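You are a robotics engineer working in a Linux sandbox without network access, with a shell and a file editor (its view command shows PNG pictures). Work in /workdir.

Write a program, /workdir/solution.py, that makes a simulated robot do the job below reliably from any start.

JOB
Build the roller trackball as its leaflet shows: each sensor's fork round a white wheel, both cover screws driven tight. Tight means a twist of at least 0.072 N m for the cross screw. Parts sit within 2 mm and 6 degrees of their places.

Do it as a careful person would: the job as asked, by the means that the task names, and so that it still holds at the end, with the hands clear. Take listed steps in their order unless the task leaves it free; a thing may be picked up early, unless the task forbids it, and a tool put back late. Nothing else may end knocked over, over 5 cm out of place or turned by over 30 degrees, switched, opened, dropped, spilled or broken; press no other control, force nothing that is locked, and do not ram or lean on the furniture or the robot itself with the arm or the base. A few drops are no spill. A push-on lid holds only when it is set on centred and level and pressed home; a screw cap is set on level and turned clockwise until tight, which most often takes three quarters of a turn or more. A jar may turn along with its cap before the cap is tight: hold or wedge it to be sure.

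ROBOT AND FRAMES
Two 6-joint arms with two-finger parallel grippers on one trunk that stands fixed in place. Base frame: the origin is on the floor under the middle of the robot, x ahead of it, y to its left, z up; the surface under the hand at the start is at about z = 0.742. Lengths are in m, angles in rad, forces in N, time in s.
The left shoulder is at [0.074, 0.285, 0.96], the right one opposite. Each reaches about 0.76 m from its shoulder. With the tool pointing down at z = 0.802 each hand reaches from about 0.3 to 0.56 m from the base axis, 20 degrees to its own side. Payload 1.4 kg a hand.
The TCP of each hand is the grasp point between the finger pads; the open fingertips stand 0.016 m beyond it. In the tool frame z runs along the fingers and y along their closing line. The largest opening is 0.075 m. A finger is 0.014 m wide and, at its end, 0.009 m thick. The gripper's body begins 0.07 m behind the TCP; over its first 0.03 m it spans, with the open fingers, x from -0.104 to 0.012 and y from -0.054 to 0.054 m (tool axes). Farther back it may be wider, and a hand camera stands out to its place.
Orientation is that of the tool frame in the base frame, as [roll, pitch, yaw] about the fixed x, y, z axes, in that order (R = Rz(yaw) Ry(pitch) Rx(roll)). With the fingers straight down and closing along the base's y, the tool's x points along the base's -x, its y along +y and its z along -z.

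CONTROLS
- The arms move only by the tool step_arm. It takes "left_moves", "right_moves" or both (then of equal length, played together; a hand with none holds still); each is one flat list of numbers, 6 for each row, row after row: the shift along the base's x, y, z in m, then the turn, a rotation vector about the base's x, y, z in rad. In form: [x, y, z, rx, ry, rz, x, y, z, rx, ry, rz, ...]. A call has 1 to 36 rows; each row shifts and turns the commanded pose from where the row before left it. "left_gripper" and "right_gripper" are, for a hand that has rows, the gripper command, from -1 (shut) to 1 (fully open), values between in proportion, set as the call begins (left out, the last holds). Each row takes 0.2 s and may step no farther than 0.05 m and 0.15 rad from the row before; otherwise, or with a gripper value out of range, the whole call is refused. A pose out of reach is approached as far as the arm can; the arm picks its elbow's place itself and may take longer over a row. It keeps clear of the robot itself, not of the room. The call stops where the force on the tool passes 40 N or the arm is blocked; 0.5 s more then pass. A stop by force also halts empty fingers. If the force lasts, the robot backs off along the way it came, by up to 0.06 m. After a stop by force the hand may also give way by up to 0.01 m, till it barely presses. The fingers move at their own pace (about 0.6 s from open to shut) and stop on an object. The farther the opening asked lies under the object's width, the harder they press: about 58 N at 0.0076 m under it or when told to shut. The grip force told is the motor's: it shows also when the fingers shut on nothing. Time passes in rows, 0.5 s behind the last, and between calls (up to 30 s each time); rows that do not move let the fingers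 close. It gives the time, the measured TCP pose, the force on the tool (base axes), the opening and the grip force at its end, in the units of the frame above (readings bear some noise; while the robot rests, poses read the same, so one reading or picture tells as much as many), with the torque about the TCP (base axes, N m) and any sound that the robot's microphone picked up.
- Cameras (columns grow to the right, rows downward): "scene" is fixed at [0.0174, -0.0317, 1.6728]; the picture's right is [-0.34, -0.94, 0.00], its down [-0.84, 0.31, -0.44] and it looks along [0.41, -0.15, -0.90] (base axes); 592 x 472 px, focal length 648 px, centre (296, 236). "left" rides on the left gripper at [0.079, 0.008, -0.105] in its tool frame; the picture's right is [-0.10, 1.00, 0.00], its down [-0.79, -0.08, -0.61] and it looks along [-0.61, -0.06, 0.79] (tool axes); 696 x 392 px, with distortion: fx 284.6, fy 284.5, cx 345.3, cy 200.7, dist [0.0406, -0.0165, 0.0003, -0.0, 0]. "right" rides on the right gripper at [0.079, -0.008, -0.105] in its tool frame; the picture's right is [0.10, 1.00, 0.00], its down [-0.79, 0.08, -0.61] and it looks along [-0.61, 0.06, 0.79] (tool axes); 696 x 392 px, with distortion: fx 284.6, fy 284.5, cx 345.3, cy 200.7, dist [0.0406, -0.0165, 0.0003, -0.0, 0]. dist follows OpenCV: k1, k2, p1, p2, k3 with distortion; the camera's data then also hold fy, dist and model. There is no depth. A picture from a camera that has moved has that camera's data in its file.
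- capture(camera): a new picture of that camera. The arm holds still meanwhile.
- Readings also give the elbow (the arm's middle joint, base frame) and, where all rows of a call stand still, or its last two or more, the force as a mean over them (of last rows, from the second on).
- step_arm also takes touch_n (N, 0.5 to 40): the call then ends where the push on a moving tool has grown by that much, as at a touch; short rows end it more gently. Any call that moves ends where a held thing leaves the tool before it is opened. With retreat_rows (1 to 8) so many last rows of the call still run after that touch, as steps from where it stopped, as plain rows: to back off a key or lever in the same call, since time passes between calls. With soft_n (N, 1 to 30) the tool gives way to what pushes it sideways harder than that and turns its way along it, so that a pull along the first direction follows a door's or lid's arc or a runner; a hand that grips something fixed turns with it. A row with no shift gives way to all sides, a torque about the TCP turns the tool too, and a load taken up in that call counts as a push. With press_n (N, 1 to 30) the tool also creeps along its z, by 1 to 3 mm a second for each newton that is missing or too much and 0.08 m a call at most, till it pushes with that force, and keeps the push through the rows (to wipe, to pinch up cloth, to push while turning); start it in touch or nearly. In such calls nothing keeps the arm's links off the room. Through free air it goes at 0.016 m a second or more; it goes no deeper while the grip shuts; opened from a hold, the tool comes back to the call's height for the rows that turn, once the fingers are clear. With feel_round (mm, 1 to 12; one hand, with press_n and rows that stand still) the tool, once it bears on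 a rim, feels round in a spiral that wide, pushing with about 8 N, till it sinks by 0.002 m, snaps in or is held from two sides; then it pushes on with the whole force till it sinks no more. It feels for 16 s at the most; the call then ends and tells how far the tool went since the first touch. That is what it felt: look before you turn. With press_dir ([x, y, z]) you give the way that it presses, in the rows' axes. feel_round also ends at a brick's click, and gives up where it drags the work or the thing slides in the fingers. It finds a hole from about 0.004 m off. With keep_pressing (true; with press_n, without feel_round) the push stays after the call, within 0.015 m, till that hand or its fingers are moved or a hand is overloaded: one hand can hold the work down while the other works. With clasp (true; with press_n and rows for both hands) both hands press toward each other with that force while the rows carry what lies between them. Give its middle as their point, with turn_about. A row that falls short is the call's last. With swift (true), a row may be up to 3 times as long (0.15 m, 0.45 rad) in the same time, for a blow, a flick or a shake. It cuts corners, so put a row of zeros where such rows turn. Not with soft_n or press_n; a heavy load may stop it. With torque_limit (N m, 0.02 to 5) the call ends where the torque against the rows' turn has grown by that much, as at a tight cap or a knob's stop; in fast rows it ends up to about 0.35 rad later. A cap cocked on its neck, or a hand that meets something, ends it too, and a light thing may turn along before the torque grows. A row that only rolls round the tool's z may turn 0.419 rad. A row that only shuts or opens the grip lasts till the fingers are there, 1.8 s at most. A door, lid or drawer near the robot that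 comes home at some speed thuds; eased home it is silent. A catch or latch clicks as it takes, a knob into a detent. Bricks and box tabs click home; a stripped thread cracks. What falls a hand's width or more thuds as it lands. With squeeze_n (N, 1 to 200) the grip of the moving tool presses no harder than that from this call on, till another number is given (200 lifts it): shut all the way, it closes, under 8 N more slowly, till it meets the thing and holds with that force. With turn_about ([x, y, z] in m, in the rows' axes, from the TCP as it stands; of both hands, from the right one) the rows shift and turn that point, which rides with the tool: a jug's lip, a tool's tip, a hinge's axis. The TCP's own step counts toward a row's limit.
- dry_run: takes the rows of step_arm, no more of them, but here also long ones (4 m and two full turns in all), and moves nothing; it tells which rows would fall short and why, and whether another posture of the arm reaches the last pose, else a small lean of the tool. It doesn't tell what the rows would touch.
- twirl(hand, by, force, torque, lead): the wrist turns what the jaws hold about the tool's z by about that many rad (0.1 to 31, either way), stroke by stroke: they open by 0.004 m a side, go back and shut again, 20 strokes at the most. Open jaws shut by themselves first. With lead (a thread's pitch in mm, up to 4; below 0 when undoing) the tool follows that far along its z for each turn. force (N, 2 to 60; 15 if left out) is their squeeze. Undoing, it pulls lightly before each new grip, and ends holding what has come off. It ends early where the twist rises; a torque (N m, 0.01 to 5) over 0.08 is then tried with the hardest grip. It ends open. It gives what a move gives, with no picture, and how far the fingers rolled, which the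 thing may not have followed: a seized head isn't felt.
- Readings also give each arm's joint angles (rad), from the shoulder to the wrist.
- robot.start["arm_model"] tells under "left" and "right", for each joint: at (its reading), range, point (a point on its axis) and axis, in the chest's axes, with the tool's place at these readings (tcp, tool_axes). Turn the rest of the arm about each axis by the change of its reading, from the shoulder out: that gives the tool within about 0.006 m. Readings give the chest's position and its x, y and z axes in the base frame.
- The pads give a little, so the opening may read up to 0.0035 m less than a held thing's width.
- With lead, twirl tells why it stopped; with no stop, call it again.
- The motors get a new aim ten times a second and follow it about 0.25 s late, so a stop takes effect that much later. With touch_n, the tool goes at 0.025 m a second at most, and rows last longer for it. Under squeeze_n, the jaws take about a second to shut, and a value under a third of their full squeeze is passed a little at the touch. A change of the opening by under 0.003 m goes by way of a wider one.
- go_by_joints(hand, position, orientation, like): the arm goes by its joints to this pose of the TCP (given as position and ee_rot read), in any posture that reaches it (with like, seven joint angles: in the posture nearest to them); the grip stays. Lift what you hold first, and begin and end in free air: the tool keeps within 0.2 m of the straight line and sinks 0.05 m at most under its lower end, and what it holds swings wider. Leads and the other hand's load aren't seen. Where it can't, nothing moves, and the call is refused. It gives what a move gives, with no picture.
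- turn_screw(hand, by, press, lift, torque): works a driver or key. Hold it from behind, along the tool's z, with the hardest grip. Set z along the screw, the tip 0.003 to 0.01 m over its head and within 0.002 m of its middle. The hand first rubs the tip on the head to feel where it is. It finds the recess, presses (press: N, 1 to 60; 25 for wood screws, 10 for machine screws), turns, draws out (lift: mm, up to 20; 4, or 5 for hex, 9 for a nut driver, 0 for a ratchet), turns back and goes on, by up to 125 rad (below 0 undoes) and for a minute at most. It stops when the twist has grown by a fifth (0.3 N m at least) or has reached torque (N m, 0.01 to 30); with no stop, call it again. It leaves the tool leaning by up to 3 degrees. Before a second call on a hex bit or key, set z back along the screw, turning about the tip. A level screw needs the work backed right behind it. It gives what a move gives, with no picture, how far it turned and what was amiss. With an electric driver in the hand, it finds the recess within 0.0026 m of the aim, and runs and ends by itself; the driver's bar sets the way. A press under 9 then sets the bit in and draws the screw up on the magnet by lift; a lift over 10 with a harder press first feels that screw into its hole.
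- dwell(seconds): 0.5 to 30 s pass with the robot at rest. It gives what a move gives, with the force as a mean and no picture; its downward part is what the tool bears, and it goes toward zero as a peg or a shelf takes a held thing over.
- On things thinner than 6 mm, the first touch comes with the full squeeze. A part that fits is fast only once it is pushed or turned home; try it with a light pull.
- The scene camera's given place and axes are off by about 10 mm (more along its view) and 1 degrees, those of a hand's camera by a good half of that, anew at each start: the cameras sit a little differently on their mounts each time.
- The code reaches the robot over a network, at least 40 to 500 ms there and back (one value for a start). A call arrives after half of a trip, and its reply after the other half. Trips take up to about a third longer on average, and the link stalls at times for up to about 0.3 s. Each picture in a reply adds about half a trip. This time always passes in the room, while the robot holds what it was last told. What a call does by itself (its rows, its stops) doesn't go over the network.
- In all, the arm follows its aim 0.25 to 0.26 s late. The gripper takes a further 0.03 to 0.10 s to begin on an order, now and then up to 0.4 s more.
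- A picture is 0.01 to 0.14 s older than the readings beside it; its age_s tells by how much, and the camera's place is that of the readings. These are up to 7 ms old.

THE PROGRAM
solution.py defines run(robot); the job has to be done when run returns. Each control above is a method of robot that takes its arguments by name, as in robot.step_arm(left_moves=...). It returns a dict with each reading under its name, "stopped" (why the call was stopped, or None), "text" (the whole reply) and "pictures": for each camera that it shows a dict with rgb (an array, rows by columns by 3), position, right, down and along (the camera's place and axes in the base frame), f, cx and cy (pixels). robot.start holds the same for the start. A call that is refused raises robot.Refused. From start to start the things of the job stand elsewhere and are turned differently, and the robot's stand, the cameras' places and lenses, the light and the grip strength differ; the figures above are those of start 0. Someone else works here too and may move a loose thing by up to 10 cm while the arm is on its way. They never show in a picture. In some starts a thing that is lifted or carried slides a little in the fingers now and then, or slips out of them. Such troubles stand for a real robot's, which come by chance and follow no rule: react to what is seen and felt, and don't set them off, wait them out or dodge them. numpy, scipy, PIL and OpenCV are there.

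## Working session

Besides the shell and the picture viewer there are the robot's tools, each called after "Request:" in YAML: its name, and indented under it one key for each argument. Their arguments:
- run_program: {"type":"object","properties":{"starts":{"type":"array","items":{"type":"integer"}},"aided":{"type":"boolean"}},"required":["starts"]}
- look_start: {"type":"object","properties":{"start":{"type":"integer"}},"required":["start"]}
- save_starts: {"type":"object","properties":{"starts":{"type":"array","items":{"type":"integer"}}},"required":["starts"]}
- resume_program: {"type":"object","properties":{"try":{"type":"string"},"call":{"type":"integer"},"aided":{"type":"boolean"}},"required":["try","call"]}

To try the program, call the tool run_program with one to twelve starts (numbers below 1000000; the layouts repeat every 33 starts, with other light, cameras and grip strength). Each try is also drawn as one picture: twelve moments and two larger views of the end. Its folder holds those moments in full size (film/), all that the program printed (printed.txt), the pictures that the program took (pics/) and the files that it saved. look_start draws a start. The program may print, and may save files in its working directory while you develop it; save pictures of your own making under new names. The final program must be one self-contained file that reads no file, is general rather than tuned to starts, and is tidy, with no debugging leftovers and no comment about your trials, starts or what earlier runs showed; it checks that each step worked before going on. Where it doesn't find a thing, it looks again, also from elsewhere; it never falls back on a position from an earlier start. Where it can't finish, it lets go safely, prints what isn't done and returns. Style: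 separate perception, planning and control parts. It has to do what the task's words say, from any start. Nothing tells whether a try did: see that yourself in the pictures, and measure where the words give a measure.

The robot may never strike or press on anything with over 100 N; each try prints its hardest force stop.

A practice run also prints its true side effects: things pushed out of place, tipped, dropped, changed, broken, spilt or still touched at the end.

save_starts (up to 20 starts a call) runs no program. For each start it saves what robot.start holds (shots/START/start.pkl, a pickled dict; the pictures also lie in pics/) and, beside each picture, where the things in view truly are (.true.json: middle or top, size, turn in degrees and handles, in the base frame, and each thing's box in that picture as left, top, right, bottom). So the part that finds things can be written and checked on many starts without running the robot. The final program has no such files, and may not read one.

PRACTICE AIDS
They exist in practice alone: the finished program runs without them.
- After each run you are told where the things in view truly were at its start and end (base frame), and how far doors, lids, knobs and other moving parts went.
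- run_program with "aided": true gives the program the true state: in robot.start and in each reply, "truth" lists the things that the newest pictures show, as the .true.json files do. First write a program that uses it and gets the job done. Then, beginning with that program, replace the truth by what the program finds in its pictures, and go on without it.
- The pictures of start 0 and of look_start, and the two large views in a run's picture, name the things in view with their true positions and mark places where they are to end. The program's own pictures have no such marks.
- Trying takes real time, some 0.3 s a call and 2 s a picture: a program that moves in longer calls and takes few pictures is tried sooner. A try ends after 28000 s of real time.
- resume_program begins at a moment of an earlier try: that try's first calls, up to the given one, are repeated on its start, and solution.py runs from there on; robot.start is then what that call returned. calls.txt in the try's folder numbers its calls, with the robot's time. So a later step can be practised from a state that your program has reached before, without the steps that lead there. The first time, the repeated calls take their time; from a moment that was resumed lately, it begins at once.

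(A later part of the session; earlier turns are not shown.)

```bash
cd /workdir && cat tmp/mock.out | cut -c1-220 | tail -120; wc -l src/*.py; ps aux | grep mock | head
```

```text
   209 src/a_geometry.py
   125 src/b_shapes.py
    86 src/c_chain.py
   181 src/d_match.py
   247 src/e_world.py
   160 src/f_search.py
   136 src/g_survey.py
   321 src/h_plan.py
   211 src/i_arm.py
   355 src/j_handle.py
   190 src/k_job.py
  2221 total
agent     8742  0.0  0.0   7696  3244 ?        S    14:51   0:00 timeout 2500 python dev/mock.py 1:10 0 1 2 3 4 5 6 7 8 9 10 11 12 13 14 15 16 17 18 19 20 21 22 23 24 25 26 27 28 29 30 31 32
agent     8770  0.0  0.0   4320  2632 ?        S    14:52   0:00 grep mock
```

```bash
cd /workdir && cat src/a_geometry.py src/b_shapes.py src/c_chain.py
```

```text
"""Builds the roller trackball.

The file has four parts: geometry (frames and the shapes of the things), perception
(fitting those shapes to the hand cameras' pictures), planning (grasps, reach, clearance)
and control (moving the soft arms, and the steps of the job).
Poses are 4 x 4 matrices in metres; shapes are written down in millimetres.
"""
import functools
import itertools

import cv2
import numpy as np
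from scipy.optimize import least_squares
from scipy.spatial import ConvexHull, cKDTree
from scipy.spatial.transform import Rotation

MM = 1e-3
DEG = np.pi / 180
TABLE = 0.742
HANDS = ("left", "right")
UP = np.array([0.0, 0.0, 1.0])


# ======================================================================================
# Geometry
# ======================================================================================

def skew(v):
    return np.array([[0, -v[2], v[1]], [v[2], 0, -v[0]], [-v[1], v[0], 0]])


def rotation(vector):
    angle = np.linalg.norm(vector)
    if angle < 1e-12:
        return np.eye(3)
    k = skew(np.asarray(vector) / angle)
    return np.eye(3) + np.sin(angle) * k + (1 - np.cos(angle)) * k @ k


def turn_of(matrix):
    """The rotation vector of a rotation matrix (or of a pose)."""
    sines = np.array([matrix[2, 1] - matrix[1, 2], matrix[0, 2] - matrix[2, 0], matrix[1, 0] - matrix[0, 1]]) / 2
    angle = np.arctan2(np.linalg.norm(sines), (np.trace(matrix[:3, :3]) - 1) / 2)
    return sines / np.sinc(angle / np.pi) if angle < 3 else Rotation.from_matrix(matrix[:3, :3]).as_rotvec()


def pose(position=(0, 0, 0), matrix=np.eye(3)):
    result = np.eye(4)
    result[:3, :3] = matrix
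    result[:3, 3] = position
    return result


def shift(x=0.0, y=0.0, z=0.0):
    return pose((x, y, z))


def turn(x=0.0, y=0.0, z=0.0):
    return pose(matrix=rotation((x, y, z)))


def flat(x, y, yaw, z=TABLE):
    return pose((x, y, z), rotation((0, 0, yaw)))


def inverse(frame):
    return pose(-frame[:3, :3].T @ frame[:3, 3], frame[:3, :3].T)


def apply(frame, points):
    """Points carried by a pose, or by each of many poses."""
    offset = frame[:3, 3] if frame.ndim == 2 else frame[..., None, :3, 3]
    return np.asarray(points) @ np.swapaxes(frame[..., :3, :3], -1, -2) + offset


def nudge(step):
    """The pose of a six-vector: shift, then rotation vector."""
    return pose(step[:3], rotation(step[3:6]))


def step_of(frame):
    return np.r_[frame[:3, 3], turn_of(frame)]


def gap_between(start, end):
    """Shift and turn, in the base's axes, that take one pose to another."""
    return np.r_[end[:3, 3] - start[:3, 3], turn_of(end[:3, :3] @ start[:3, :3].T)]


def moved_by(frame, step):
    return pose(frame[:3, 3] + step[:3], rotation(step[3:6]) @ frame[:3, :3])


def blend(start, end, share):
    return moved_by(start, gap_between(start, end) * share)


def adjoint(frame):
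    """The matrix that carries a small step from a frame's own axes into its parent's."""
    matrix = frame[:3, :3]
    return np.block([[matrix, skew(frame[:3, 3]) @ matrix], [np.zeros((3, 3)), matrix]])


def yaw_of(frame):
    return np.arctan2(frame[1, 0], frame[0, 0])


def wrap(angle, period=2 * np.pi):
    return (angle + period / 2) % period - period / 2


def unit(vector):
    return vector / np.linalg.norm(vector, axis=-1, keepdims=True)


class Shape:
    """A union of convex pieces, each (corner points in mm, material); clarity is how well its edges tend to show."""

    def __init__(self, pieces, spacing=1.5, clarity=1.0):
        self.pieces, self.materials, self.clarity = pieces, [material for _, material in pieces], clarity
        self.corners = np.vstack([points for points, _ in pieces]) * MM
        self.planes, self.middles, self.radii = [], [], []
        ends, shares, faces = [], [], []
        first = 0
        for points, _ in pieces:
            points = np.asarray(points, float) * MM
            hull = ConvexHull(points)
            self.planes.append(np.unique(hull.equations.round(7), axis=0))
            self.middles.append((points.min(0) + points.max(0)) / 2)
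            self.radii.append(np.linalg.norm(points - self.middles[-1], axis=1).max())
            for face, neighbours in enumerate(hull.neighbors):
                for corner, other in enumerate(neighbours):
                    normals = hull.equations[[face, other], :3]
                    if other < face or normals[0] @ normals[1] > 0.99999:
                        continue
                    a, b = np.delete(hull.simplices[face], corner)
                    count = max(1, int(np.linalg.norm(points[a] - points[b]) / MM / spacing + 0.37))
                    ends += [(first + a, first + b)] * count
                    shares += list((np.arange(count) + 0.5) / count)
                    faces += [normals] * count
            first += len(points)
        self.middles, self.radii = np.array(self.middles), np.array(self.radii)
        self.ends, self.shares, self.faces = np.array(ends), np.array(shares)[:, None], np.array(faces)
        a, b = self.corners[self.ends[:, 0]], self.corners[self.ends[:, 1]]
        self.points, self.tangents = a + (b - a) * self.shares, unit(b - a)
        self.sharp = (self.faces[:, 0] * self.faces[:, 1]).sum(1) < 0.85

    def outline(self, eye):
        """Indices of the edge points that face the eye: creases and silhouettes."""
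        facing = np.einsum("nkj,nj->nk", self.faces, eye - self.points) > 0
        return np.flatnonzero((facing[:, 0] != facing[:, 1]) | (facing[:, 0] & self.sharp))

    def cast(self, eye, rays):
        """For unit rays from the eye: distance, piece and normal of the first hit."""
        depth = np.full(len(rays), np.inf)
        piece = np.full(len(rays), -1)
        normal = np.zeros((len(rays), 3))
        offsets = self.middles - eye
        near = (offsets ** 2).sum(1)[:, None] - (offsets @ rays.T) ** 2 < self.radii[:, None] ** 2
        for index in np.flatnonzero(near.any(1)):
            chosen, planes = np.flatnonzero(near[index]), self.planes[index]
            slope = rays[chosen] @ planes[:, :3].T + 1e-12
            reach = -(planes[:, :3] @ eye + planes[:, 3]) / slope
            entries = np.where(slope < 0, reach, -np.inf)
            face = entries.argmax(1)
            entry = entries[np.arange(len(chosen)), face]
            hit = (entry < np.where(slope > 0, reach, np.inf).min(1)) & (entry > 0) & (entry < depth[chosen])
            chosen = chosen[hit]
            depth[chosen], piece[chosen], normal[chosen] = entry[hit], index, planes[face[hit], :3]
        return depth, piece, normal

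    def gap(self, points, cap):
        """About how far points are from the shape, up to a cap; negative inside it."""
        gaps = np.full(len(points), cap)
        near = np.flatnonzero(((points > self.corners.min(0) - cap) & (points < self.corners.max(0) + cap)).all(1))
        for planes, middle, radius in zip(self.planes, self.middles, self.radii) if len(near) else ():
            chosen = near[((points[near] - middle) ** 2).sum(1) < (radius + cap) ** 2]
            gaps[chosen] = np.minimum(gaps[chosen], (points[chosen] @ planes[:, :3].T + planes[:, 3]).max(1))
        return gaps


def box(xs, ys, zs, material):
    return np.array(list(itertools.product(xs, ys, zs)), float), material


def rod(stations, material, axis=2, at=(0, 0), sides=20):
    """A turned piece along one axis, from (place on the axis, radius) stations."""
    angles = np.arange(sides) * 2 * np.pi / sides
    grow = 2 / (1 + np.cos(np.pi / sides))
    points = np.array([(at[0] + grow * radius * np.cos(a), at[1] + grow * radius * np.sin(a), place)
                       for place, radius in stations for a in angles])
    return np.roll(points, (axis + 1) % 3, axis=1), material


def wall(inner, outer, span, foot, top, bevel, material):
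    """A wall across x whose top is bevelled (by width and depth) toward its inner face."""
    way = np.sign(outer - inner)
    profile = [(inner, foot), (outer, foot), (outer, top), (inner + way * bevel[0], top), (inner, top - bevel[1])]
    return np.array([(x, y, z) for x, z in profile for y in span], float), material


def placed(pieces, x=0.0, y=0.0, z=0.0, yaw=0.0):
    frame = flat(x, y, yaw * DEG, z)
    return [(apply(frame, points), material) for points, material in pieces]


def mirrored(pieces):
    """The pieces reflected in the housing's diagonal."""
    return [(points[:, [1, 0, 2]] * [-1, -1, 1], material) for points, material in pieces]
COLOURS = {name: np.array(rgb, float) for name, rgb in dict(
    table=(.55, .65, .68), grey=(.33, .33, .35), white=(.85, .85, .82), green=(.1, .55, .22),
    black=(.06, .06, .06), finger=(.13, .13, .13), steel=(.62, .6, .56), seal=(.5, .08, .1),
    brass=(.8, .6, .15), blue=(.2, .4, .68), red=(.8, .08, .1), cream=(.92, .88, .78),
    ring=(.18, .18, .18), hollow=(.3, .36, .38), rubber=(.16, .14, .12), handle=(.15, .28, .62),
    zinc=(.3, .28, .26), chrome=(np.nan, np.nan, np.nan)).items()}


def cradle(floor, drop, material):
    """The pair of bearing seats that carries a roller along x."""
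    side = [wall(7.95, 10.48, (-16.4, -12.0), floor, 18.95 - drop, (1.05, 1.3), material)]
    seat = [box((12.0, 16.4), (-7.95, 7.95), (floor, 10.3 - drop), material),
            wall(16.57, 18.9, (-7.04, 7.04), floor, 14.6 - drop, (0.8, 1.2), material)]
    seat += placed(side, yaw=90) + [(points * [1, -1, 1], material) for points, _ in placed(side, yaw=90)]
    return seat + placed(seat, yaw=180)


def housing_pieces():
    pieces = [box((-55, 55), (-55, 55), (0, 6.1), "grey")]
    socket = []
    for yaw, inner, half in ((0, 8.42, 7.9), (90, 5.38, 10.94), (180, 8.42, 7.9), (270, 5.38, 10.94)):
        pieces += placed([box((50.3, 56), (-56, 56), (0, 21.7), "grey"),
                          box((50.3, 53), (-53, 53), (21.7, 25.4), "grey")], yaw=yaw)
        top = 11.06 if yaw == 270 else 17.0
        socket += placed([wall(inner, inner + 2.52, (-half, half), 6.1, top, (0.9, 0.9), "green")], yaw=yaw)
    for at in SCREW_HOLES:
        pieces += [rod([(6.1, 7), (41, 7)], "grey", at=at), rod([(40, 3.1), (41.02, 3.1)], "black", at=at, sides=12)]
    half = placed(cradle(6.1, 0, "white"), 0, 24) + placed(socket, 27, 41)
    return pieces + half + mirrored(half) + placed(cradle(6.1, 0, "white"), 16.97, -16.97, yaw=45)


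def rest_pieces():
    pieces = [box((-112, 112), (-52, 52), (0, 5), "blue")]
    for x in REST_CRADLES:
        pieces += placed(cradle(5, 1.05, "blue"), x, -11.75, yaw=90)
    return pieces + [rod([(5, 6), (12, 6)], "blue", at=at) for at in REST_POSTS]


def roller_pieces(drum):
    pieces = [rod([(-12.15, 5.8), (12.15, 5.8)], drum, 0)]
    for way in (1, -1):
        pieces += [rod([(way * 12.15, 7.1), (way * 16.1, 7.1)], "steel", 0),
                   rod([(way * 12.12, 6.6), (way * 16.13, 6.6)], "seal", 0),
                   rod([(way * 14.0, 3.5), (way * 16.16, 3.5)], "steel", 0, sides=12)]
    return pieces


def cover_pieces():
    holes = [rod([(22, 2.9), (23.12, 2.9)], "black", at=at, sides=12) for at in SCREW_HOLES]
    return holes + [box((-56, 56), (-56, 56), (0, 23.1), "cream"), rod([(23.1, 28.9), (31.2, 28.9)], "ring", sides=32),
                    rod([(23.1, 22.5), (31.22, 22.5)], "hollow", sides=32)]


def ball_pieces():
    return [rod([(25.2 * np.sin(a), 25.2 * np.cos(a)) for a in np.linspace(-1.45, 1.45, 15)], "red", sides=28)]


def finger_pieces(opening):
    """Both fingers in the tool's frame, at an opening in mm."""
    tip = [(3.44, 0.05, 15.05), (-6.09, 0.05, 14.87), (5.38, 2.35, 16.05), (-6.09, 2.35, 13.87),
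           (-18.61, -0.05, -0.12), (-16.61, 3.35, -0.12)]
    knee = [(4.54, 2, -9.39), (4.24, 7.5, -9.39), (-27.1, 0.56, -9.39), (-19.1, 7.5, -9.39)]
    root = [(5, 3, -50), (-64.28, 3.23, -50), (5.7, 23.2, -50.3), (-52.3, 20, -50.3), (4, 26, -60),
            (-52.3, 23, -60), (4, 6, -58), (-64.28, 6, -58)]
    return [((np.array(points) + [0, opening / 2, 0]) * [1, way, 1], "finger")
            for way in (1, -1) for points in (tip + knee, knee + root)]


@functools.lru_cache(maxsize=None)
def jaws(opening):
    """The fingers and the palm, at an opening in mm."""
    return Shape(finger_pieces(opening) + [box((-104, 12), (-54, 54), (-100, -60), "finger")], 2)


SCREW_HOLES = ((41.05, -41.05), (-41.05, 41.05))
REST_CRADLES = (-92.55, -41.24, 9.88)
REST_POSTS = ((56.3, -39.85), (98.3, -39.85))
COVER_FOOT = 21.7
BALL_HEIGHT = 37.7

HOUSING = Shape(housing_pieces())
REST = Shape(rest_pieces())
COVER = Shape(cover_pieces())
BALL = Shape(ball_pieces(), 3, 0.5)
CLOSED = Shape([box((-56, 56), (-56, 56), (0, COVER_FOOT), "grey")] + placed(cover_pieces(), z=COVER_FOOT)
               + placed(ball_pieces(), z=BALL_HEIGHT))
IDLER = Shape(roller_pieces("brass"), 1)
ENCODER = Shape(roller_pieces("steel") + [rod([(16.1, 2.2), (26, 2.2)], "steel", 0, sides=12),
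                                          rod([(26, 10.15), (28, 10.15)], "white", 0, sides=24)], 1)
SENSOR = Shape([box((-7.8, 7.8), (-4.7, 2.75), (0, 27.1), "black"), box((-7.8, 7.8), (2.75, 4.7), (0, 27.6), "green"),
                box((-7, 7), (-4.7, 2.75), (27.1, 27.8), "green"), box((2.4, 6.2), (-11, -4.7), (8, 16.5), "black"),
                box((-6.2, -2.4), (-11, -4.7), (8, 16.5), "black")], 1, 0.8)
SCREW = Shape([rod([(-4, 4.4), (-0.8, 4.4), (0, 3.9)], "zinc"), rod([(-20, 2.5), (-4, 2.5)], "zinc")], 0.8, 0.7)
DRIVER = Shape([rod([(102, 0.8), (97.9, 3.05), (86.2, 3.05)], "rubber", 0, sides=10),
                rod([(86.2, 3.05), (-0.7, 3.05)], "chrome", 0, sides=10),
                rod([(-0.7, 7.2), (-1.9, 11.2), (-6.9, 13.35), (-19.3, 11.9)], "handle", 0),
                rod([(-19.3, 11.9), (-24.7, 12.7)], "handle", 0),
                rod([(-24.7, 12.7), (-42, 15.9), (-56, 16.2), (-85.6, 16.3)], "rubber", 0),
                rod([(-85.6, 16.3), (-95, 15.9), (-100.2, 11), (-101.5, 8.6)], "handle", 0)], 2)


def spot(x, y, z, yaw=0.0):
    """A level pose from millimetres and degrees."""
    return flat(x * MM, y * MM, yaw * DEG, z * MM)


# Where the parts wait on the blue rest, and where they belong in the housing.
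ROLLER_RESTS = [spot(x, -11.75, 17.2, 90) for x in REST_CRADLES]
SCREW_RESTS = [spot(x, y, 25.5) for x, y in REST_POSTS]
BALL_REST = spot(78.3, 24.2, 32.6)
ENCODER_SEATS = [spot(0, 24, 17.8), spot(-24, 0, 17.8, -90)]
IDLER_SEAT = spot(16.97, -16.97, 17.8, 45)
SENSOR_SEATS = [spot(27, 41, 6.1), spot(-41, -27, 6.1, 90)]
BALL_SEAT = spot(0, 0, BALL_HEIGHT)
COVER_SEAT = spot(0, 0, COVER_FOOT)
SCREW_SEATS = [spot(*hole, 53) for hole in SCREW_HOLES]
DRIVER_TIP = np.array([102 * MM, 0, 0])


LYING_DRIVER = spot(0, 0, 14) @ turn(y=4 * DEG)

LOADED_REST = Shape(rest_pieces() + [(apply(frame, points * MM) / MM, material) for shape, frame in zip(
    (ENCODER, ENCODER, IDLER), ROLLER_RESTS) for points, material in shape.pieces])


def turns_about(axis, angles):
    k = skew(axis)
    return np.eye(3) + np.sin(angles)[..., None, None] * k + (1 - np.cos(angles))[..., None, None] * (k @ k)


def dot(a, b):
    return (a * b).sum(-1)


def angle_about(axis, a, b):
    return np.arctan2(dot(axis, np.cross(a, b)), dot(a, b))


class Chain:
    """An arm's kinematics: a base yaw, three parallel pitch joints, a wrist yaw and a roll."""

    JOINTS = [0, 1, 3, 4, 5, 6]

    def __init__(self, model, chest):
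        self.zero = np.array(model["at"])[self.JOINTS]
        self.limits = np.array(model["range"])[self.JOINTS]
        self.points = np.array(model["point"])[self.JOINTS] + chest
        self.axes = unit(np.array(model["axis"])[self.JOINTS])
        self.tool = pose(np.array(model["tcp"]) + chest, Rotation.from_matrix(np.array(model["tool_axes"]).T).as_matrix())
        self.base = self.points[0] * [1, 1, 0]
        wrist = self.points[5] + self.axes[5] * dot(self.points[4] - self.points[5], self.axes[5])
        self.wrist = apply(inverse(self.tool), wrist)
        self.shoulder = np.array([np.linalg.norm((self.points[1] - self.base)[:2]), self.points[1, 2]])
        self.links = np.linalg.norm(np.diff(self.points[1:4], axis=0), axis=1)
        side, across = self.plane(self.tool, wrist)[1:]
        self.knuckle = np.array([across, np.cross(across, side)]) @ (self.points[3] - wrist)
        self.signs = np.sign(dot(self.axes, np.array([UP, side, side, side, across, self.tool[:3, 2]])))
        self.origin = self.angles(self.tool)
        self.limits[2, 0] = self.zero[2] - self.origin[2] + 0.2

    def plane(self, tool, wrist):
        """The arm's plane (outward and sideways) and the wrist yaw's axis."""
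        outward = unit((wrist - self.base) * [1, 1, 0])
        side = np.cross(UP, outward)
        return outward, side, unit(np.cross(tool[..., :3, 2], side))

    def angles(self, tool):
        wrist = tool[..., :3, :3] @ self.wrist + tool[..., :3, 3]
        outward, side, across = self.plane(tool, wrist)
        knuckle = wrist + self.knuckle[0] * across + self.knuckle[1] * np.cross(across, side)
        reach = dot(knuckle - self.base, outward) - self.shoulder[0] + 1j * (knuckle[..., 2] - self.shoulder[1])
        upper, fore = self.links
        cosine = (np.abs(reach) ** 2 - upper ** 2 - fore ** 2) / (2 * upper * fore)
        elbow = np.arccos(np.clip(cosine, -1, 1))
        lift = -np.angle(reach * np.conj(upper + fore * np.exp(-1j * elbow)))
        return np.stack([np.arctan2(outward[..., 1], outward[..., 0]), lift, elbow,
                         angle_about(side, outward, across) - lift - elbow,
                         angle_about(across, side, tool[..., :3, 2]),
                         angle_about(tool[..., :3, 2], across, -tool[..., :3, 0])], -1)

    def solve(self, tool):
        """Joint angles for one pose or many; they lie beyond their limits where it is out of reach."""
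        joints = self.zero + self.signs * (self.angles(tool) - self.origin)
        middle = self.limits.mean(1)
        return middle + wrap(joints - middle)

    def forward(self, joints):
        """The tool's pose, and each joint's point and axis, for one set of angles or many."""
        matrix, offset = np.eye(3), np.zeros(np.shape(joints)[:-1] + (3,))
        points, axes = [], []
        for index, (point, axis) in enumerate(zip(self.points, self.axes)):
            points.append(matrix @ point + offset)
            matrix = matrix @ turns_about(axis, (joints - self.zero)[..., index])
            offset = points[-1] - matrix @ point
            axes.append(matrix @ axis)
        tool = np.zeros(offset.shape[:-1] + (4, 4)) + np.eye(4)
        tool[..., :3, :3], tool[..., :3, 3] = matrix @ self.tool[:3, :3], matrix @ self.tool[:3, 3] + offset
        return tool, np.stack(points, -2), np.stack(axes, -2)

    def tool_at(self, joints):
        return self.forward(joints)[0]

    def jacobian(self, joints):
        tool, points, axes = self.forward(joints)
        return np.vstack([np.cross(axes, tool[:3, 3] - points).T, axes.T])

    def leeway(self, joints):
        """How far the nearest joint is from its limit; negative where out of reach."""
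        return np.minimum(joints - self.limits[:, 0], self.limits[:, 1] - joints).min(-1)
```

```bash
cd /workdir && cat src/d_match.py src/e_world.py
```

```text
# ======================================================================================
# Perception
# ======================================================================================

class Picture:
    """A hand camera's picture, with its colours scaled so that the table has its usual tint."""

    def __init__(self, data, gain=np.ones(3)):
        self.rgb = data["rgb"].astype(np.float32) / 255 * np.float32(gain)
        self.focal = np.array([data["f"], data.get("fy", data["f"])])
        self.centre = np.array([data["cx"], data["cy"]])
        self.distortion = np.array(data.get("dist", np.zeros(5)), float)
        self.height, self.width = self.rgb.shape[:2]
        self.softened = {}

    def rebalance(self, gain):
        self.rgb, self.softened = self.rgb * np.float32(gain), {}

    def project(self, points):
        """Pixels of points that are given in the camera's frame."""
        x, y = np.moveaxis(points[..., :2] / np.maximum(points[..., 2:], 1e-3), -1, 0)
        k1, k2, p1, p2, k3 = self.distortion
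        r2 = np.minimum(x * x + y * y, 3.0)
        scale = 1 + r2 * (k1 + r2 * (k2 + r2 * k3))
        bent = np.stack([x * scale + 2 * p1 * x * y + p2 * (r2 + 2 * x * x),
                         y * scale + 2 * p2 * x * y + p1 * (r2 + 2 * y * y)], -1)
        return bent * self.focal + self.centre

    def rays(self, pixels):
        """Unit rays, in the camera's frame, through pixels."""
        pixels = np.asarray(pixels, float).reshape(-1, 2)
        rays = np.c_[(pixels - self.centre) / self.focal, np.ones(len(pixels))]
        for _ in range(4):
            rays[:, :2] += (pixels - self.project(rays)) / self.focal
        return unit(rays)

    def holds(self, pixels, margin=3):
        return ((pixels > margin) & (pixels < [self.width - 1 - margin, self.height - 1 - margin])).all(-1)

    def sample(self, pixels, blur=0.0):
        """Colours at a two-dimensional array of pixels."""
        if blur not in self.softened:
            self.softened[blur] = cv2.GaussianBlur(self.rgb, (0, 0), blur) if blur else self.rgb
        return cv2.remap(self.softened[blur], pixels.astype(np.float32), None, cv2.INTER_LINEAR,
                         borderMode=cv2.BORDER_REPLICATE)


def cast_into(bodies, rays, up):
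    """Depth and expected colour along camera rays; bodies are (shape, pose in the camera's frame)."""
    depth = np.full(len(rays), np.inf)
    colour = np.tile(COLOURS["table"], (len(rays), 1))
    for shape, frame in bodies:
        reach, piece, normal = shape.cast(inverse(frame)[:3, 3], rays @ frame[:3, :3])
        hit = reach < depth
        light = 0.55 + 0.45 * np.clip(normal[hit] @ (up @ frame[:3, :3]), 0, 1)
        depth[hit] = reach[hit]
        colour[hit] = np.array([COLOURS[name] for name in shape.materials])[piece[hit]] * light[:, None]
    return depth, colour


class Edges:
    """The edges that a shape should show in a picture, with the change of colour across each."""

    def __init__(self, picture, shape, frame, others, up):
        self.picture = picture
        index = shape.outline(inverse(frame)[:3, 3])
        points = apply(frame, shape.points[index])
        tangents = shape.tangents[index] @ frame[:3, :3].T
        sideways = np.cross(tangents, unit(points))
        keep = (points[:, 2] > 0.02) & picture.holds(picture.project(points)) & (np.linalg.norm(sideways, axis=1) > 0.2)
        index, points, tangents, sideways = index[keep], points[keep], tangents[keep], unit(sideways[keep])
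        rays, count = unit(points), len(points)
        aside = sideways * 0.7 / picture.focal[0]
        depth, colour = cast_into([(shape, frame)] + list(others),
                                  unit(np.vstack([rays, rays - aside, rays + aside])), up)
        before, after = colour[count:2 * count], colour[2 * count:]
        change = (after - before) / (0.25 + (after + before).mean(1, keepdims=True) / 2)
        change = change + 1.0 * (change - change.mean(1, keepdims=True))
        shiny = np.isnan(change[:, 0])
        depth = depth.reshape(3, count) - np.linalg.norm(points, axis=1)
        stepped = np.abs(np.minimum(depth[1], 1) - np.minimum(depth[2], 1)) > 1.5 * MM
        plain = np.isnan(before[:, 0]) != np.isnan(after[:, 0])
        keep = (depth[0] > -0.15 * MM) & np.where(shiny, stepped | plain, np.linalg.norm(change, axis=1) > 0.42)
        self.index, self.shiny = index[keep], shiny[keep]
        self.change = unit(np.where(shiny[:, None], 1.0, change)[keep])
        self.points = shape.points[self.index]
        self.pixels = picture.project(points[keep])
        along = unit(picture.project(points[keep] + 1e-4 * tangents[keep]) - self.pixels)
        self.normals = np.c_[-along[:, 1], along[:, 0]]
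        flip = ((picture.project(points[keep] + 1e-4 * sideways[keep]) - self.pixels) * self.normals).sum(1) < 0
        self.normals[flip] *= -1

    def response(self, reach, blur):
        """How well the picture shows each edge, at offsets along its normal."""
        offsets = np.arange(-reach - 1, reach + 1.01, 0.5)
        line = self.pixels[:, None] + offsets[None, :, None] * self.normals[:, None]
        along = self.normals[:, None, ::-1] * [1, -1]
        profile = sum(self.picture.sample(line + k * along, blur) for k in (-0.9, 0, 0.9)) / 3
        slope = (profile[:, 2:] - profile[:, :-2]) * (1 + blur) / (0.25 + profile.mean((1, 2)))[:, None, None]
        response = np.einsum("nkc,nc->nk", slope, self.change)
        response[self.shiny] = np.linalg.norm(slope[self.shiny], axis=2)
        return offsets[1:-1], response

    def search(self, reach, blur):
        """Finds each edge's nearest strong match: sets its offset (pixels) and its weight."""
        offsets, response = self.response(reach, blur)
        left, middle, right = response[:, :-2], response[:, 1:-1], response[:, 2:]
        merit = np.where((middle >= left) & (middle > right), np.clip(middle, 0, 0.6), 0)
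        best = (merit * np.exp(-0.5 * (offsets[1:-1] / (0.7 * reach)) ** 2)).argmax(1)
        rows = np.arange(len(best))
        left, middle, right = left[rows, best], middle[rows, best], right[rows, best]
        self.offsets = offsets[1:-1][best] + np.clip(0.25 * (right - left) / np.maximum(2 * middle - left - right, 1e-6), -0.5, 0.5)
        self.weights = np.clip((merit[rows, best] - 0.04) / 0.16, 0, 1)
        self.targets = self.pixels + self.offsets[:, None] * self.normals

    def best_shift(self, reach):
        """The shift of the whole outline, in pixels, at which the picture agrees with it most."""
        offsets, response = self.response(int(1.42 * reach) + 1, 1.0)
        response = np.clip(response, -0.1, 0.3)
        grid = np.array(list(itertools.product(np.arange(-reach, reach + 0.1), repeat=2)))
        column = np.rint((self.normals @ grid.T - offsets[0]) * 2).astype(int)
        merit = np.take_along_axis(response, column, 1).sum(0)
        return grid[(merit * (1 - 0.1 * (grid ** 2).sum(1) / reach ** 2)).argmax()]

    def misfit(self, frame):
        """Residuals (pixels) at a pose, and their derivatives by a step in the shape's own frame."""
        points = apply(frame, self.points)
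        residuals = ((self.picture.project(points) - self.targets) * self.normals).sum(1)
        scaled = self.normals * self.picture.focal / points[:, 2:]
        gradient = np.c_[scaled, -(scaled * points[:, :2]).sum(1) / points[:, 2]] @ frame[:3, :3]
        return residuals, np.c_[gradient, np.cross(self.points, gradient)]


class Fit:
    """A shape's pose in a camera's frame, how sure it is, and what share of its edges was found."""

    def __init__(self, frame, information=np.zeros((6, 6)), share=0.0, count=0):
        self.frame, self.information, self.share, self.count = frame, information, share, count


def fit_shape(picture, shape, guess, spread, others=(), up=None, reach=6, start=None):
    """Refines a guessed pose; spread is its uncertainty (six values or a covariance, own frame)."""
    up = guess[:3, 2] if up is None else up
    prior = np.linalg.inv(np.diag(np.square(spread)) if np.ndim(spread) == 1 else spread)
    frame, swell = guess if start is None else start, 0.0
    for stage, (width, blur) in enumerate([(4, 1.0), (2.5, 0.6), (1.5, 0.0), (1.5, 0.0)]):
        edges = Edges(picture, shape, frame, others, up)
        if len(edges.index) < 8:
            return Fit(guess)
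        slid = np.zeros(len(edges.index))
        if stage == 0 and reach > 2:
            slide = edges.best_shift(reach)
            edges.pixels, slid = edges.pixels + slide, edges.normals @ slide
        edges.search(width, blur)
        polarity = np.where(edges.shiny, 0, edges.change.sum(1) / np.sqrt(3))
        noise = 0.25 * np.sqrt(1 + len(edges.index) / 25) * (1 + blur)
        for iteration in range(5):
            residuals, slopes = edges.misfit(frame)
            residuals = residuals + swell * polarity
            judged = residuals + slid if iteration == 0 else residuals
            weights = edges.weights / (1 + (judged / (0.3 * width)) ** 2) ** 2 / noise ** 2
            slopes = np.c_[slopes, polarity]
            normal = slopes.T @ (slopes * weights[:, None])
            pull = slopes.T @ (residuals * weights) + np.r_[prior @ step_of(inverse(guess) @ frame), swell * 25]
            normal[6, 6] += 25
            information = normal[:6, :6] - np.outer(normal[6, :6], normal[6, :6]) / normal[6, 6]
            normal[:6, :6] += prior
            step = -np.linalg.solve(normal, pull)
            frame, swell = frame @ nudge(step), swell + step[6]
    found = edges.weights * (np.abs(residuals) < 0.8)
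    return Fit(frame, information, found.mean() / shape.clarity, found.sum())


def refit(picture, shape, guess, spread, others, up, reach, start=None):
    """Fits once with a wide search and, where that was wide, again from its result."""
    fit = fit_shape(picture, shape, guess, spread, others, up, reach, start)
    return fit_shape(picture, shape, guess, spread, others, up, 3, fit.frame) if reach > 4 else fit


class Thing:
    """A thing's shape and its pose, in the base frame or on the thing or hand that carries it."""

    seat, tight, grip = None, False, None

    def __init__(self, name, shape, frame=None, carrier=None):
        self.name, self.shape, self.carrier = name, shape, carrier
        self.lost, self.frame = frame is None, np.eye(4) if frame is None else frame

    def where(self):
        return self.frame if self.carrier is None else self.carrier.where() @ self.frame

    def root(self):
        """The thing on the table, or the hand, that bears this one."""
        return self.carrier.root() if isinstance(self.carrier, Thing) else self.carrier or self

    def hand_over(self, carrier):
        """Changes the carrier and keeps the place."""
        self.frame = self.where() if carrier is None else inverse(carrier.where()) @ self.where()
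        self.carrier = carrier

    def hold(self, hand, grip, place):
        """Takes the thing as gripped at a place; the jaws centre and square what they close on."""
        offset = step_of(inverse(hand.where()) @ place @ grip.frame) * [1, 0, 1, 0, 1, self.shape in (COVER, HOUSING)]
        self.carrier, self.frame, self.grip, self.seat = hand, nudge(offset) @ inverse(grip.frame), grip, None

    def correct(self, step):
        self.frame = self.frame @ nudge(step)


class Hand:
    """Where a hand truly is: its joint readings, their errors, and its camera's true mount."""

    # A joint's error has a lasting part, a part that grows with its angle, and a passing part.
    LASTING = np.array([20, 30, 30, 50, 50, 60]) * 1e-3
    GROWING = np.array([25, 30, 30, 30, 30, 20]) * 1e-3
    PASSING = np.array([4, 6, 6, 6, 5, 5]) * 1e-3
    USUAL = np.array([0.5, 0.5, 1.6, 1.0, 1.57, 0.0])
    lost = False

    def __init__(self, name, start):
        self.name = name
        self.chain = Chain(start["arm_model"][name], np.array(start["chest position"]))
        self.errors = np.zeros(18)
        self.note(start)
        self.last_seen = self.read
        data = start["pictures"][name]
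        axes = Rotation.from_matrix(np.array([data["right"], data["down"], data["along"]]).T).as_matrix()
        self.mount = inverse(self.chain.tool_at(self.read)) @ pose(data["position"], axes)
        self.mount_spread, self.first_picture = None, Picture(data)
        self.gain = np.ones(3)

    def note(self, reply):
        tool = pose(reply[self.name + "_position"], Rotation.from_euler("xyz", reply[self.name + "_ee_rot"]).as_matrix())
        self.read, self.opening = self.chain.solve(tool), reply[self.name + "_width"]

    def true_of(self, read):
        return read + self.errors[:6] + self.errors[6:12] * (read - self.USUAL) + self.errors[12:]

    def read_of(self, joints):
        return (joints - self.errors[:6] - self.errors[12:] + self.errors[6:12] * self.USUAL) / (1 + self.errors[6:12])

    def joints(self):
        return self.true_of(self.read)

    def where(self):
        return self.chain.tool_at(self.joints())

    def shape(self):
        return jaws(round(self.opening / MM * 2) / 2)

    def correct(self, step):
        self.errors += step

    def sensitivity(self, read, frame):
        """How a frame that moves with the hand changes, in its own axes, with each of the errors."""
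        joints = self.true_of(read)
        moving = adjoint(inverse(frame) @ pose(self.chain.tool_at(joints)[:3, 3])) @ self.chain.jacobian(joints)
        return np.hstack([moving, moving * (read - self.USUAL), moving])

    def calibrate(self, picture):
        """Works out the camera's mount from how it sees the fingers."""
        guess, spread, starts = inverse(self.mount), self.mount_spread, [(0, 3)]
        if spread is None:
            spread = adjoint(self.mount) @ np.diag(np.square([4e-3, 4e-3, 10e-3, 0.01, 0.01, 0.01])) @ adjoint(self.mount).T
            starts = [(depth, 30) for depth in range(-18, 19, 6)]
        fit = max((refit(picture, self.shape(), guess, spread, (), -guess[:3, 2], reach, shift(z=depth * MM) @ guess)
                   for depth, reach in starts), key=lambda fit: fit.share)
        if fit.share > 0.52:
            self.mount = inverse(fit.frame)
            self.mount_spread = np.linalg.inv(np.linalg.inv(spread) + 0.5 * fit.information)


class View:
    """A picture together with the hand that took it and the readings of that moment."""

    def __init__(self, hand, picture):
        self.hand, self.picture = hand, picture
        self.read, self.jaws, self.seen = hand.read, hand.shape(), set()

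    def open(self):
        return open_pixels(self)

    def tints(self):
        return tints_of(self)

    def joints(self):
        return self.hand.true_of(self.read)

    def camera(self):
        return self.hand.chain.tool_at(self.joints()) @ self.hand.mount

    def takes_in(self, points):
        """Which of some rows of points, in the camera's frame, lie in the picture and not behind the hand's own fingers."""
        pixels = self.picture.project(points).astype(np.float32)
        return (cv2.remap(self.open, pixels, None, cv2.INTER_NEAREST) > 0) & (points[..., 2] > 0.02)

    def shows(self, points):
        return self.takes_in(apply(inverse(self.camera()), points)[None])[0]


class World:
    """What the program believes: a Kalman filter over the arms' errors and the things on the table and in the hands."""

    LYING = np.array([0, 0, 0.2 * MM, 0.1 * DEG, 0.1 * DEG, 0])

    def __init__(self, start):
        self.hands = {name: Hand(name, start) for name in HANDS}
        self.things = {}
        self.slots = {}
        self.covariance = np.zeros((0, 0))
        for hand in self.hands.values():
            self.enrol(hand, np.r_[Hand.LASTING, Hand.GROWING, Hand.PASSING])

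    def enrol(self, owner, spread):
        """Starts afresh the filter's estimate of a hand or a thing, from deviations or a covariance."""
        if owner not in self.slots:
            self.slots[owner] = np.arange(len(spread)) + len(self.covariance)
            self.covariance = np.pad(self.covariance, (0, len(spread)))
        slot = self.slots[owner]
        self.covariance[slot], self.covariance[:, slot] = 0, 0
        self.covariance[np.ix_(slot, slot)] = spread if np.ndim(spread) == 2 else np.diag(np.square(spread))

    def present(self):
        """The things whose places are known."""
        return [thing for thing in self.things.values() if not thing.lost and not thing.root().lost]

    def other(self, hand):
        return next(other for other in self.hands.values() if other is not hand)

    def set_down(self, thing, slack=5 * MM):
        """Takes a thing as lying on the table, about where it is believed to be."""
        thing.hand_over(None)
        thing.lost = False
        self.enrol(thing, np.hypot(self.LYING, [slack, slack, 0, 0, 0, slack * 10]))
        if thing.shape is DRIVER:
            self.loosen(thing, [0, 0, 1.5 * MM, 0, 2 * DEG, 0])
        if thing.shape is BALL:
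            self.loosen(thing, [0, 0, 3 * MM, 0, 0, 0])

    def loosen(self, thing, spread):
        slot = self.slots[thing]
        self.covariance[slot, slot] += np.square(spread)

    def turn_over(self, thing, angle):
        """Turns the frame of a thing on the table about its upright axis, and its uncertainty with it."""
        slot, back = self.slots[thing], adjoint(turn(z=-angle))
        thing.frame = thing.frame @ turn(z=angle)
        self.covariance[slot] = back @ self.covariance[slot]
        self.covariance[:, slot] = self.covariance[:, slot] @ back.T

    def age(self, view):
        """The passing part of an arm's errors fades as the arm moves on."""
        hand, slot = view.hand, self.slots[view.hand][12:]
        keep = np.exp(-np.abs(view.read - hand.last_seen).max() / 0.7 - 0.015)
        hand.last_seen = view.read
        hand.errors[12:] *= keep
        self.covariance[slot] *= keep
        self.covariance[:, slot] *= keep
        self.covariance[slot, slot] += (1 - keep ** 2) * Hand.PASSING ** 2

    def bodies(self, view, without=None):
        """Everything that may hide an edge, in the camera's frame."""
        back = inverse(view.camera())
        bodies = [(thing.shape, back @ thing.where()) for thing in self.present() if without is None or thing.name != without.name]
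        other = self.other(view.hand)
        return bodies + [(other.shape(), back @ other.where()), (view.jaws, inverse(view.hand.mount))]

    def sensitivity(self, view, thing):
        """How the thing's pose in the picture changes with each entry of the filter."""
        matrix = np.zeros((6, len(self.covariance)))
        if thing in self.slots:
            matrix[:, self.slots[thing]] = np.eye(6)
        if isinstance(thing.carrier, Hand):
            matrix[:, self.slots[thing.carrier]] = thing.carrier.sensitivity(thing.carrier.read, thing.where())
        matrix[:, self.slots[view.hand]] -= view.hand.sensitivity(view.read, thing.where())
        return matrix

    def doubt(self, view, thing):
        """The covariance of a thing's pose in a picture, in the thing's own frame."""
        matrix = self.sensitivity(view, thing)
        return matrix @ self.covariance @ matrix.T + np.diag(np.square([0.1 * MM] * 3 + [0.05 * DEG] * 3))

    def match(self, view, thing, spread, start=None):
        """Fits a thing's shape to a picture, without changing any belief."""
        back = inverse(view.camera())
        guess = back @ thing.where()
        doubt = np.sqrt(np.diag(spread)[:3].max()) if np.ndim(spread) == 2 else max(spread[:3])
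        reach = int(np.clip(2.5 * doubt * view.picture.focal[0] / np.linalg.norm(guess[:3, 3]), 3, 16))
        return refit(view.picture, thing.shape, guess, spread, self.bodies(view, thing), back[:3, 2],
                     reach if start is None else 3, start)

    def observe(self, view, thing, start=None, least=0.45, plenty=np.inf):
        """Updates the filter from a thing if the picture shows the least share of its edges, or plenty of them."""
        matrix, spread = self.sensitivity(view, thing), self.doubt(view, thing)
        fit = self.match(view, thing, spread, start)
        if fit.share < (least if fit.count < plenty else 0.25) or fit.count < 15:
            return None
        precision = np.linalg.inv(spread)
        gain = self.covariance @ matrix.T @ precision
        change = gain @ step_of(inverse(thing.where()) @ view.camera() @ fit.frame)
        self.covariance -= gain @ (spread - np.linalg.inv(precision + fit.information)) @ gain.T
        for owner, slot in self.slots.items():
            if not isinstance(getattr(owner, "carrier", None), Thing):
                owner.correct(change[slot])
        view.seen.add(thing)
        return fit

    def cross_check(self, view, thing):
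        """Finds, from the side, how far a held thing is from the camera of the hand that holds it."""
        guess, doubt = inverse(view.camera()) @ thing.where(), self.doubt(view, thing)
        sight = unit((inverse(thing.frame) @ thing.carrier.mount)[:3, 3])
        depths = (0, -2, 2, -4, 4) if sight @ doubt[:3, :3] @ sight > MM ** 2 else (0,)
        fit = max((self.match(view, thing, doubt, guess @ pose(sight * depth * MM)) for depth in depths), key=lambda fit: fit.count)
        return self.observe(view, thing, fit.frame, 0.33)

    def inspect(self, view, thing, spread, least=0.33):
        """Updates a thing's pose on its carrier; returns its fit if the picture shows it."""
        fit = self.match(view, thing, spread)
        if fit.share < least or fit.count < 10:
            return None
        thing.frame = inverse(thing.carrier.where()) @ view.camera() @ fit.frame
        return fit
```

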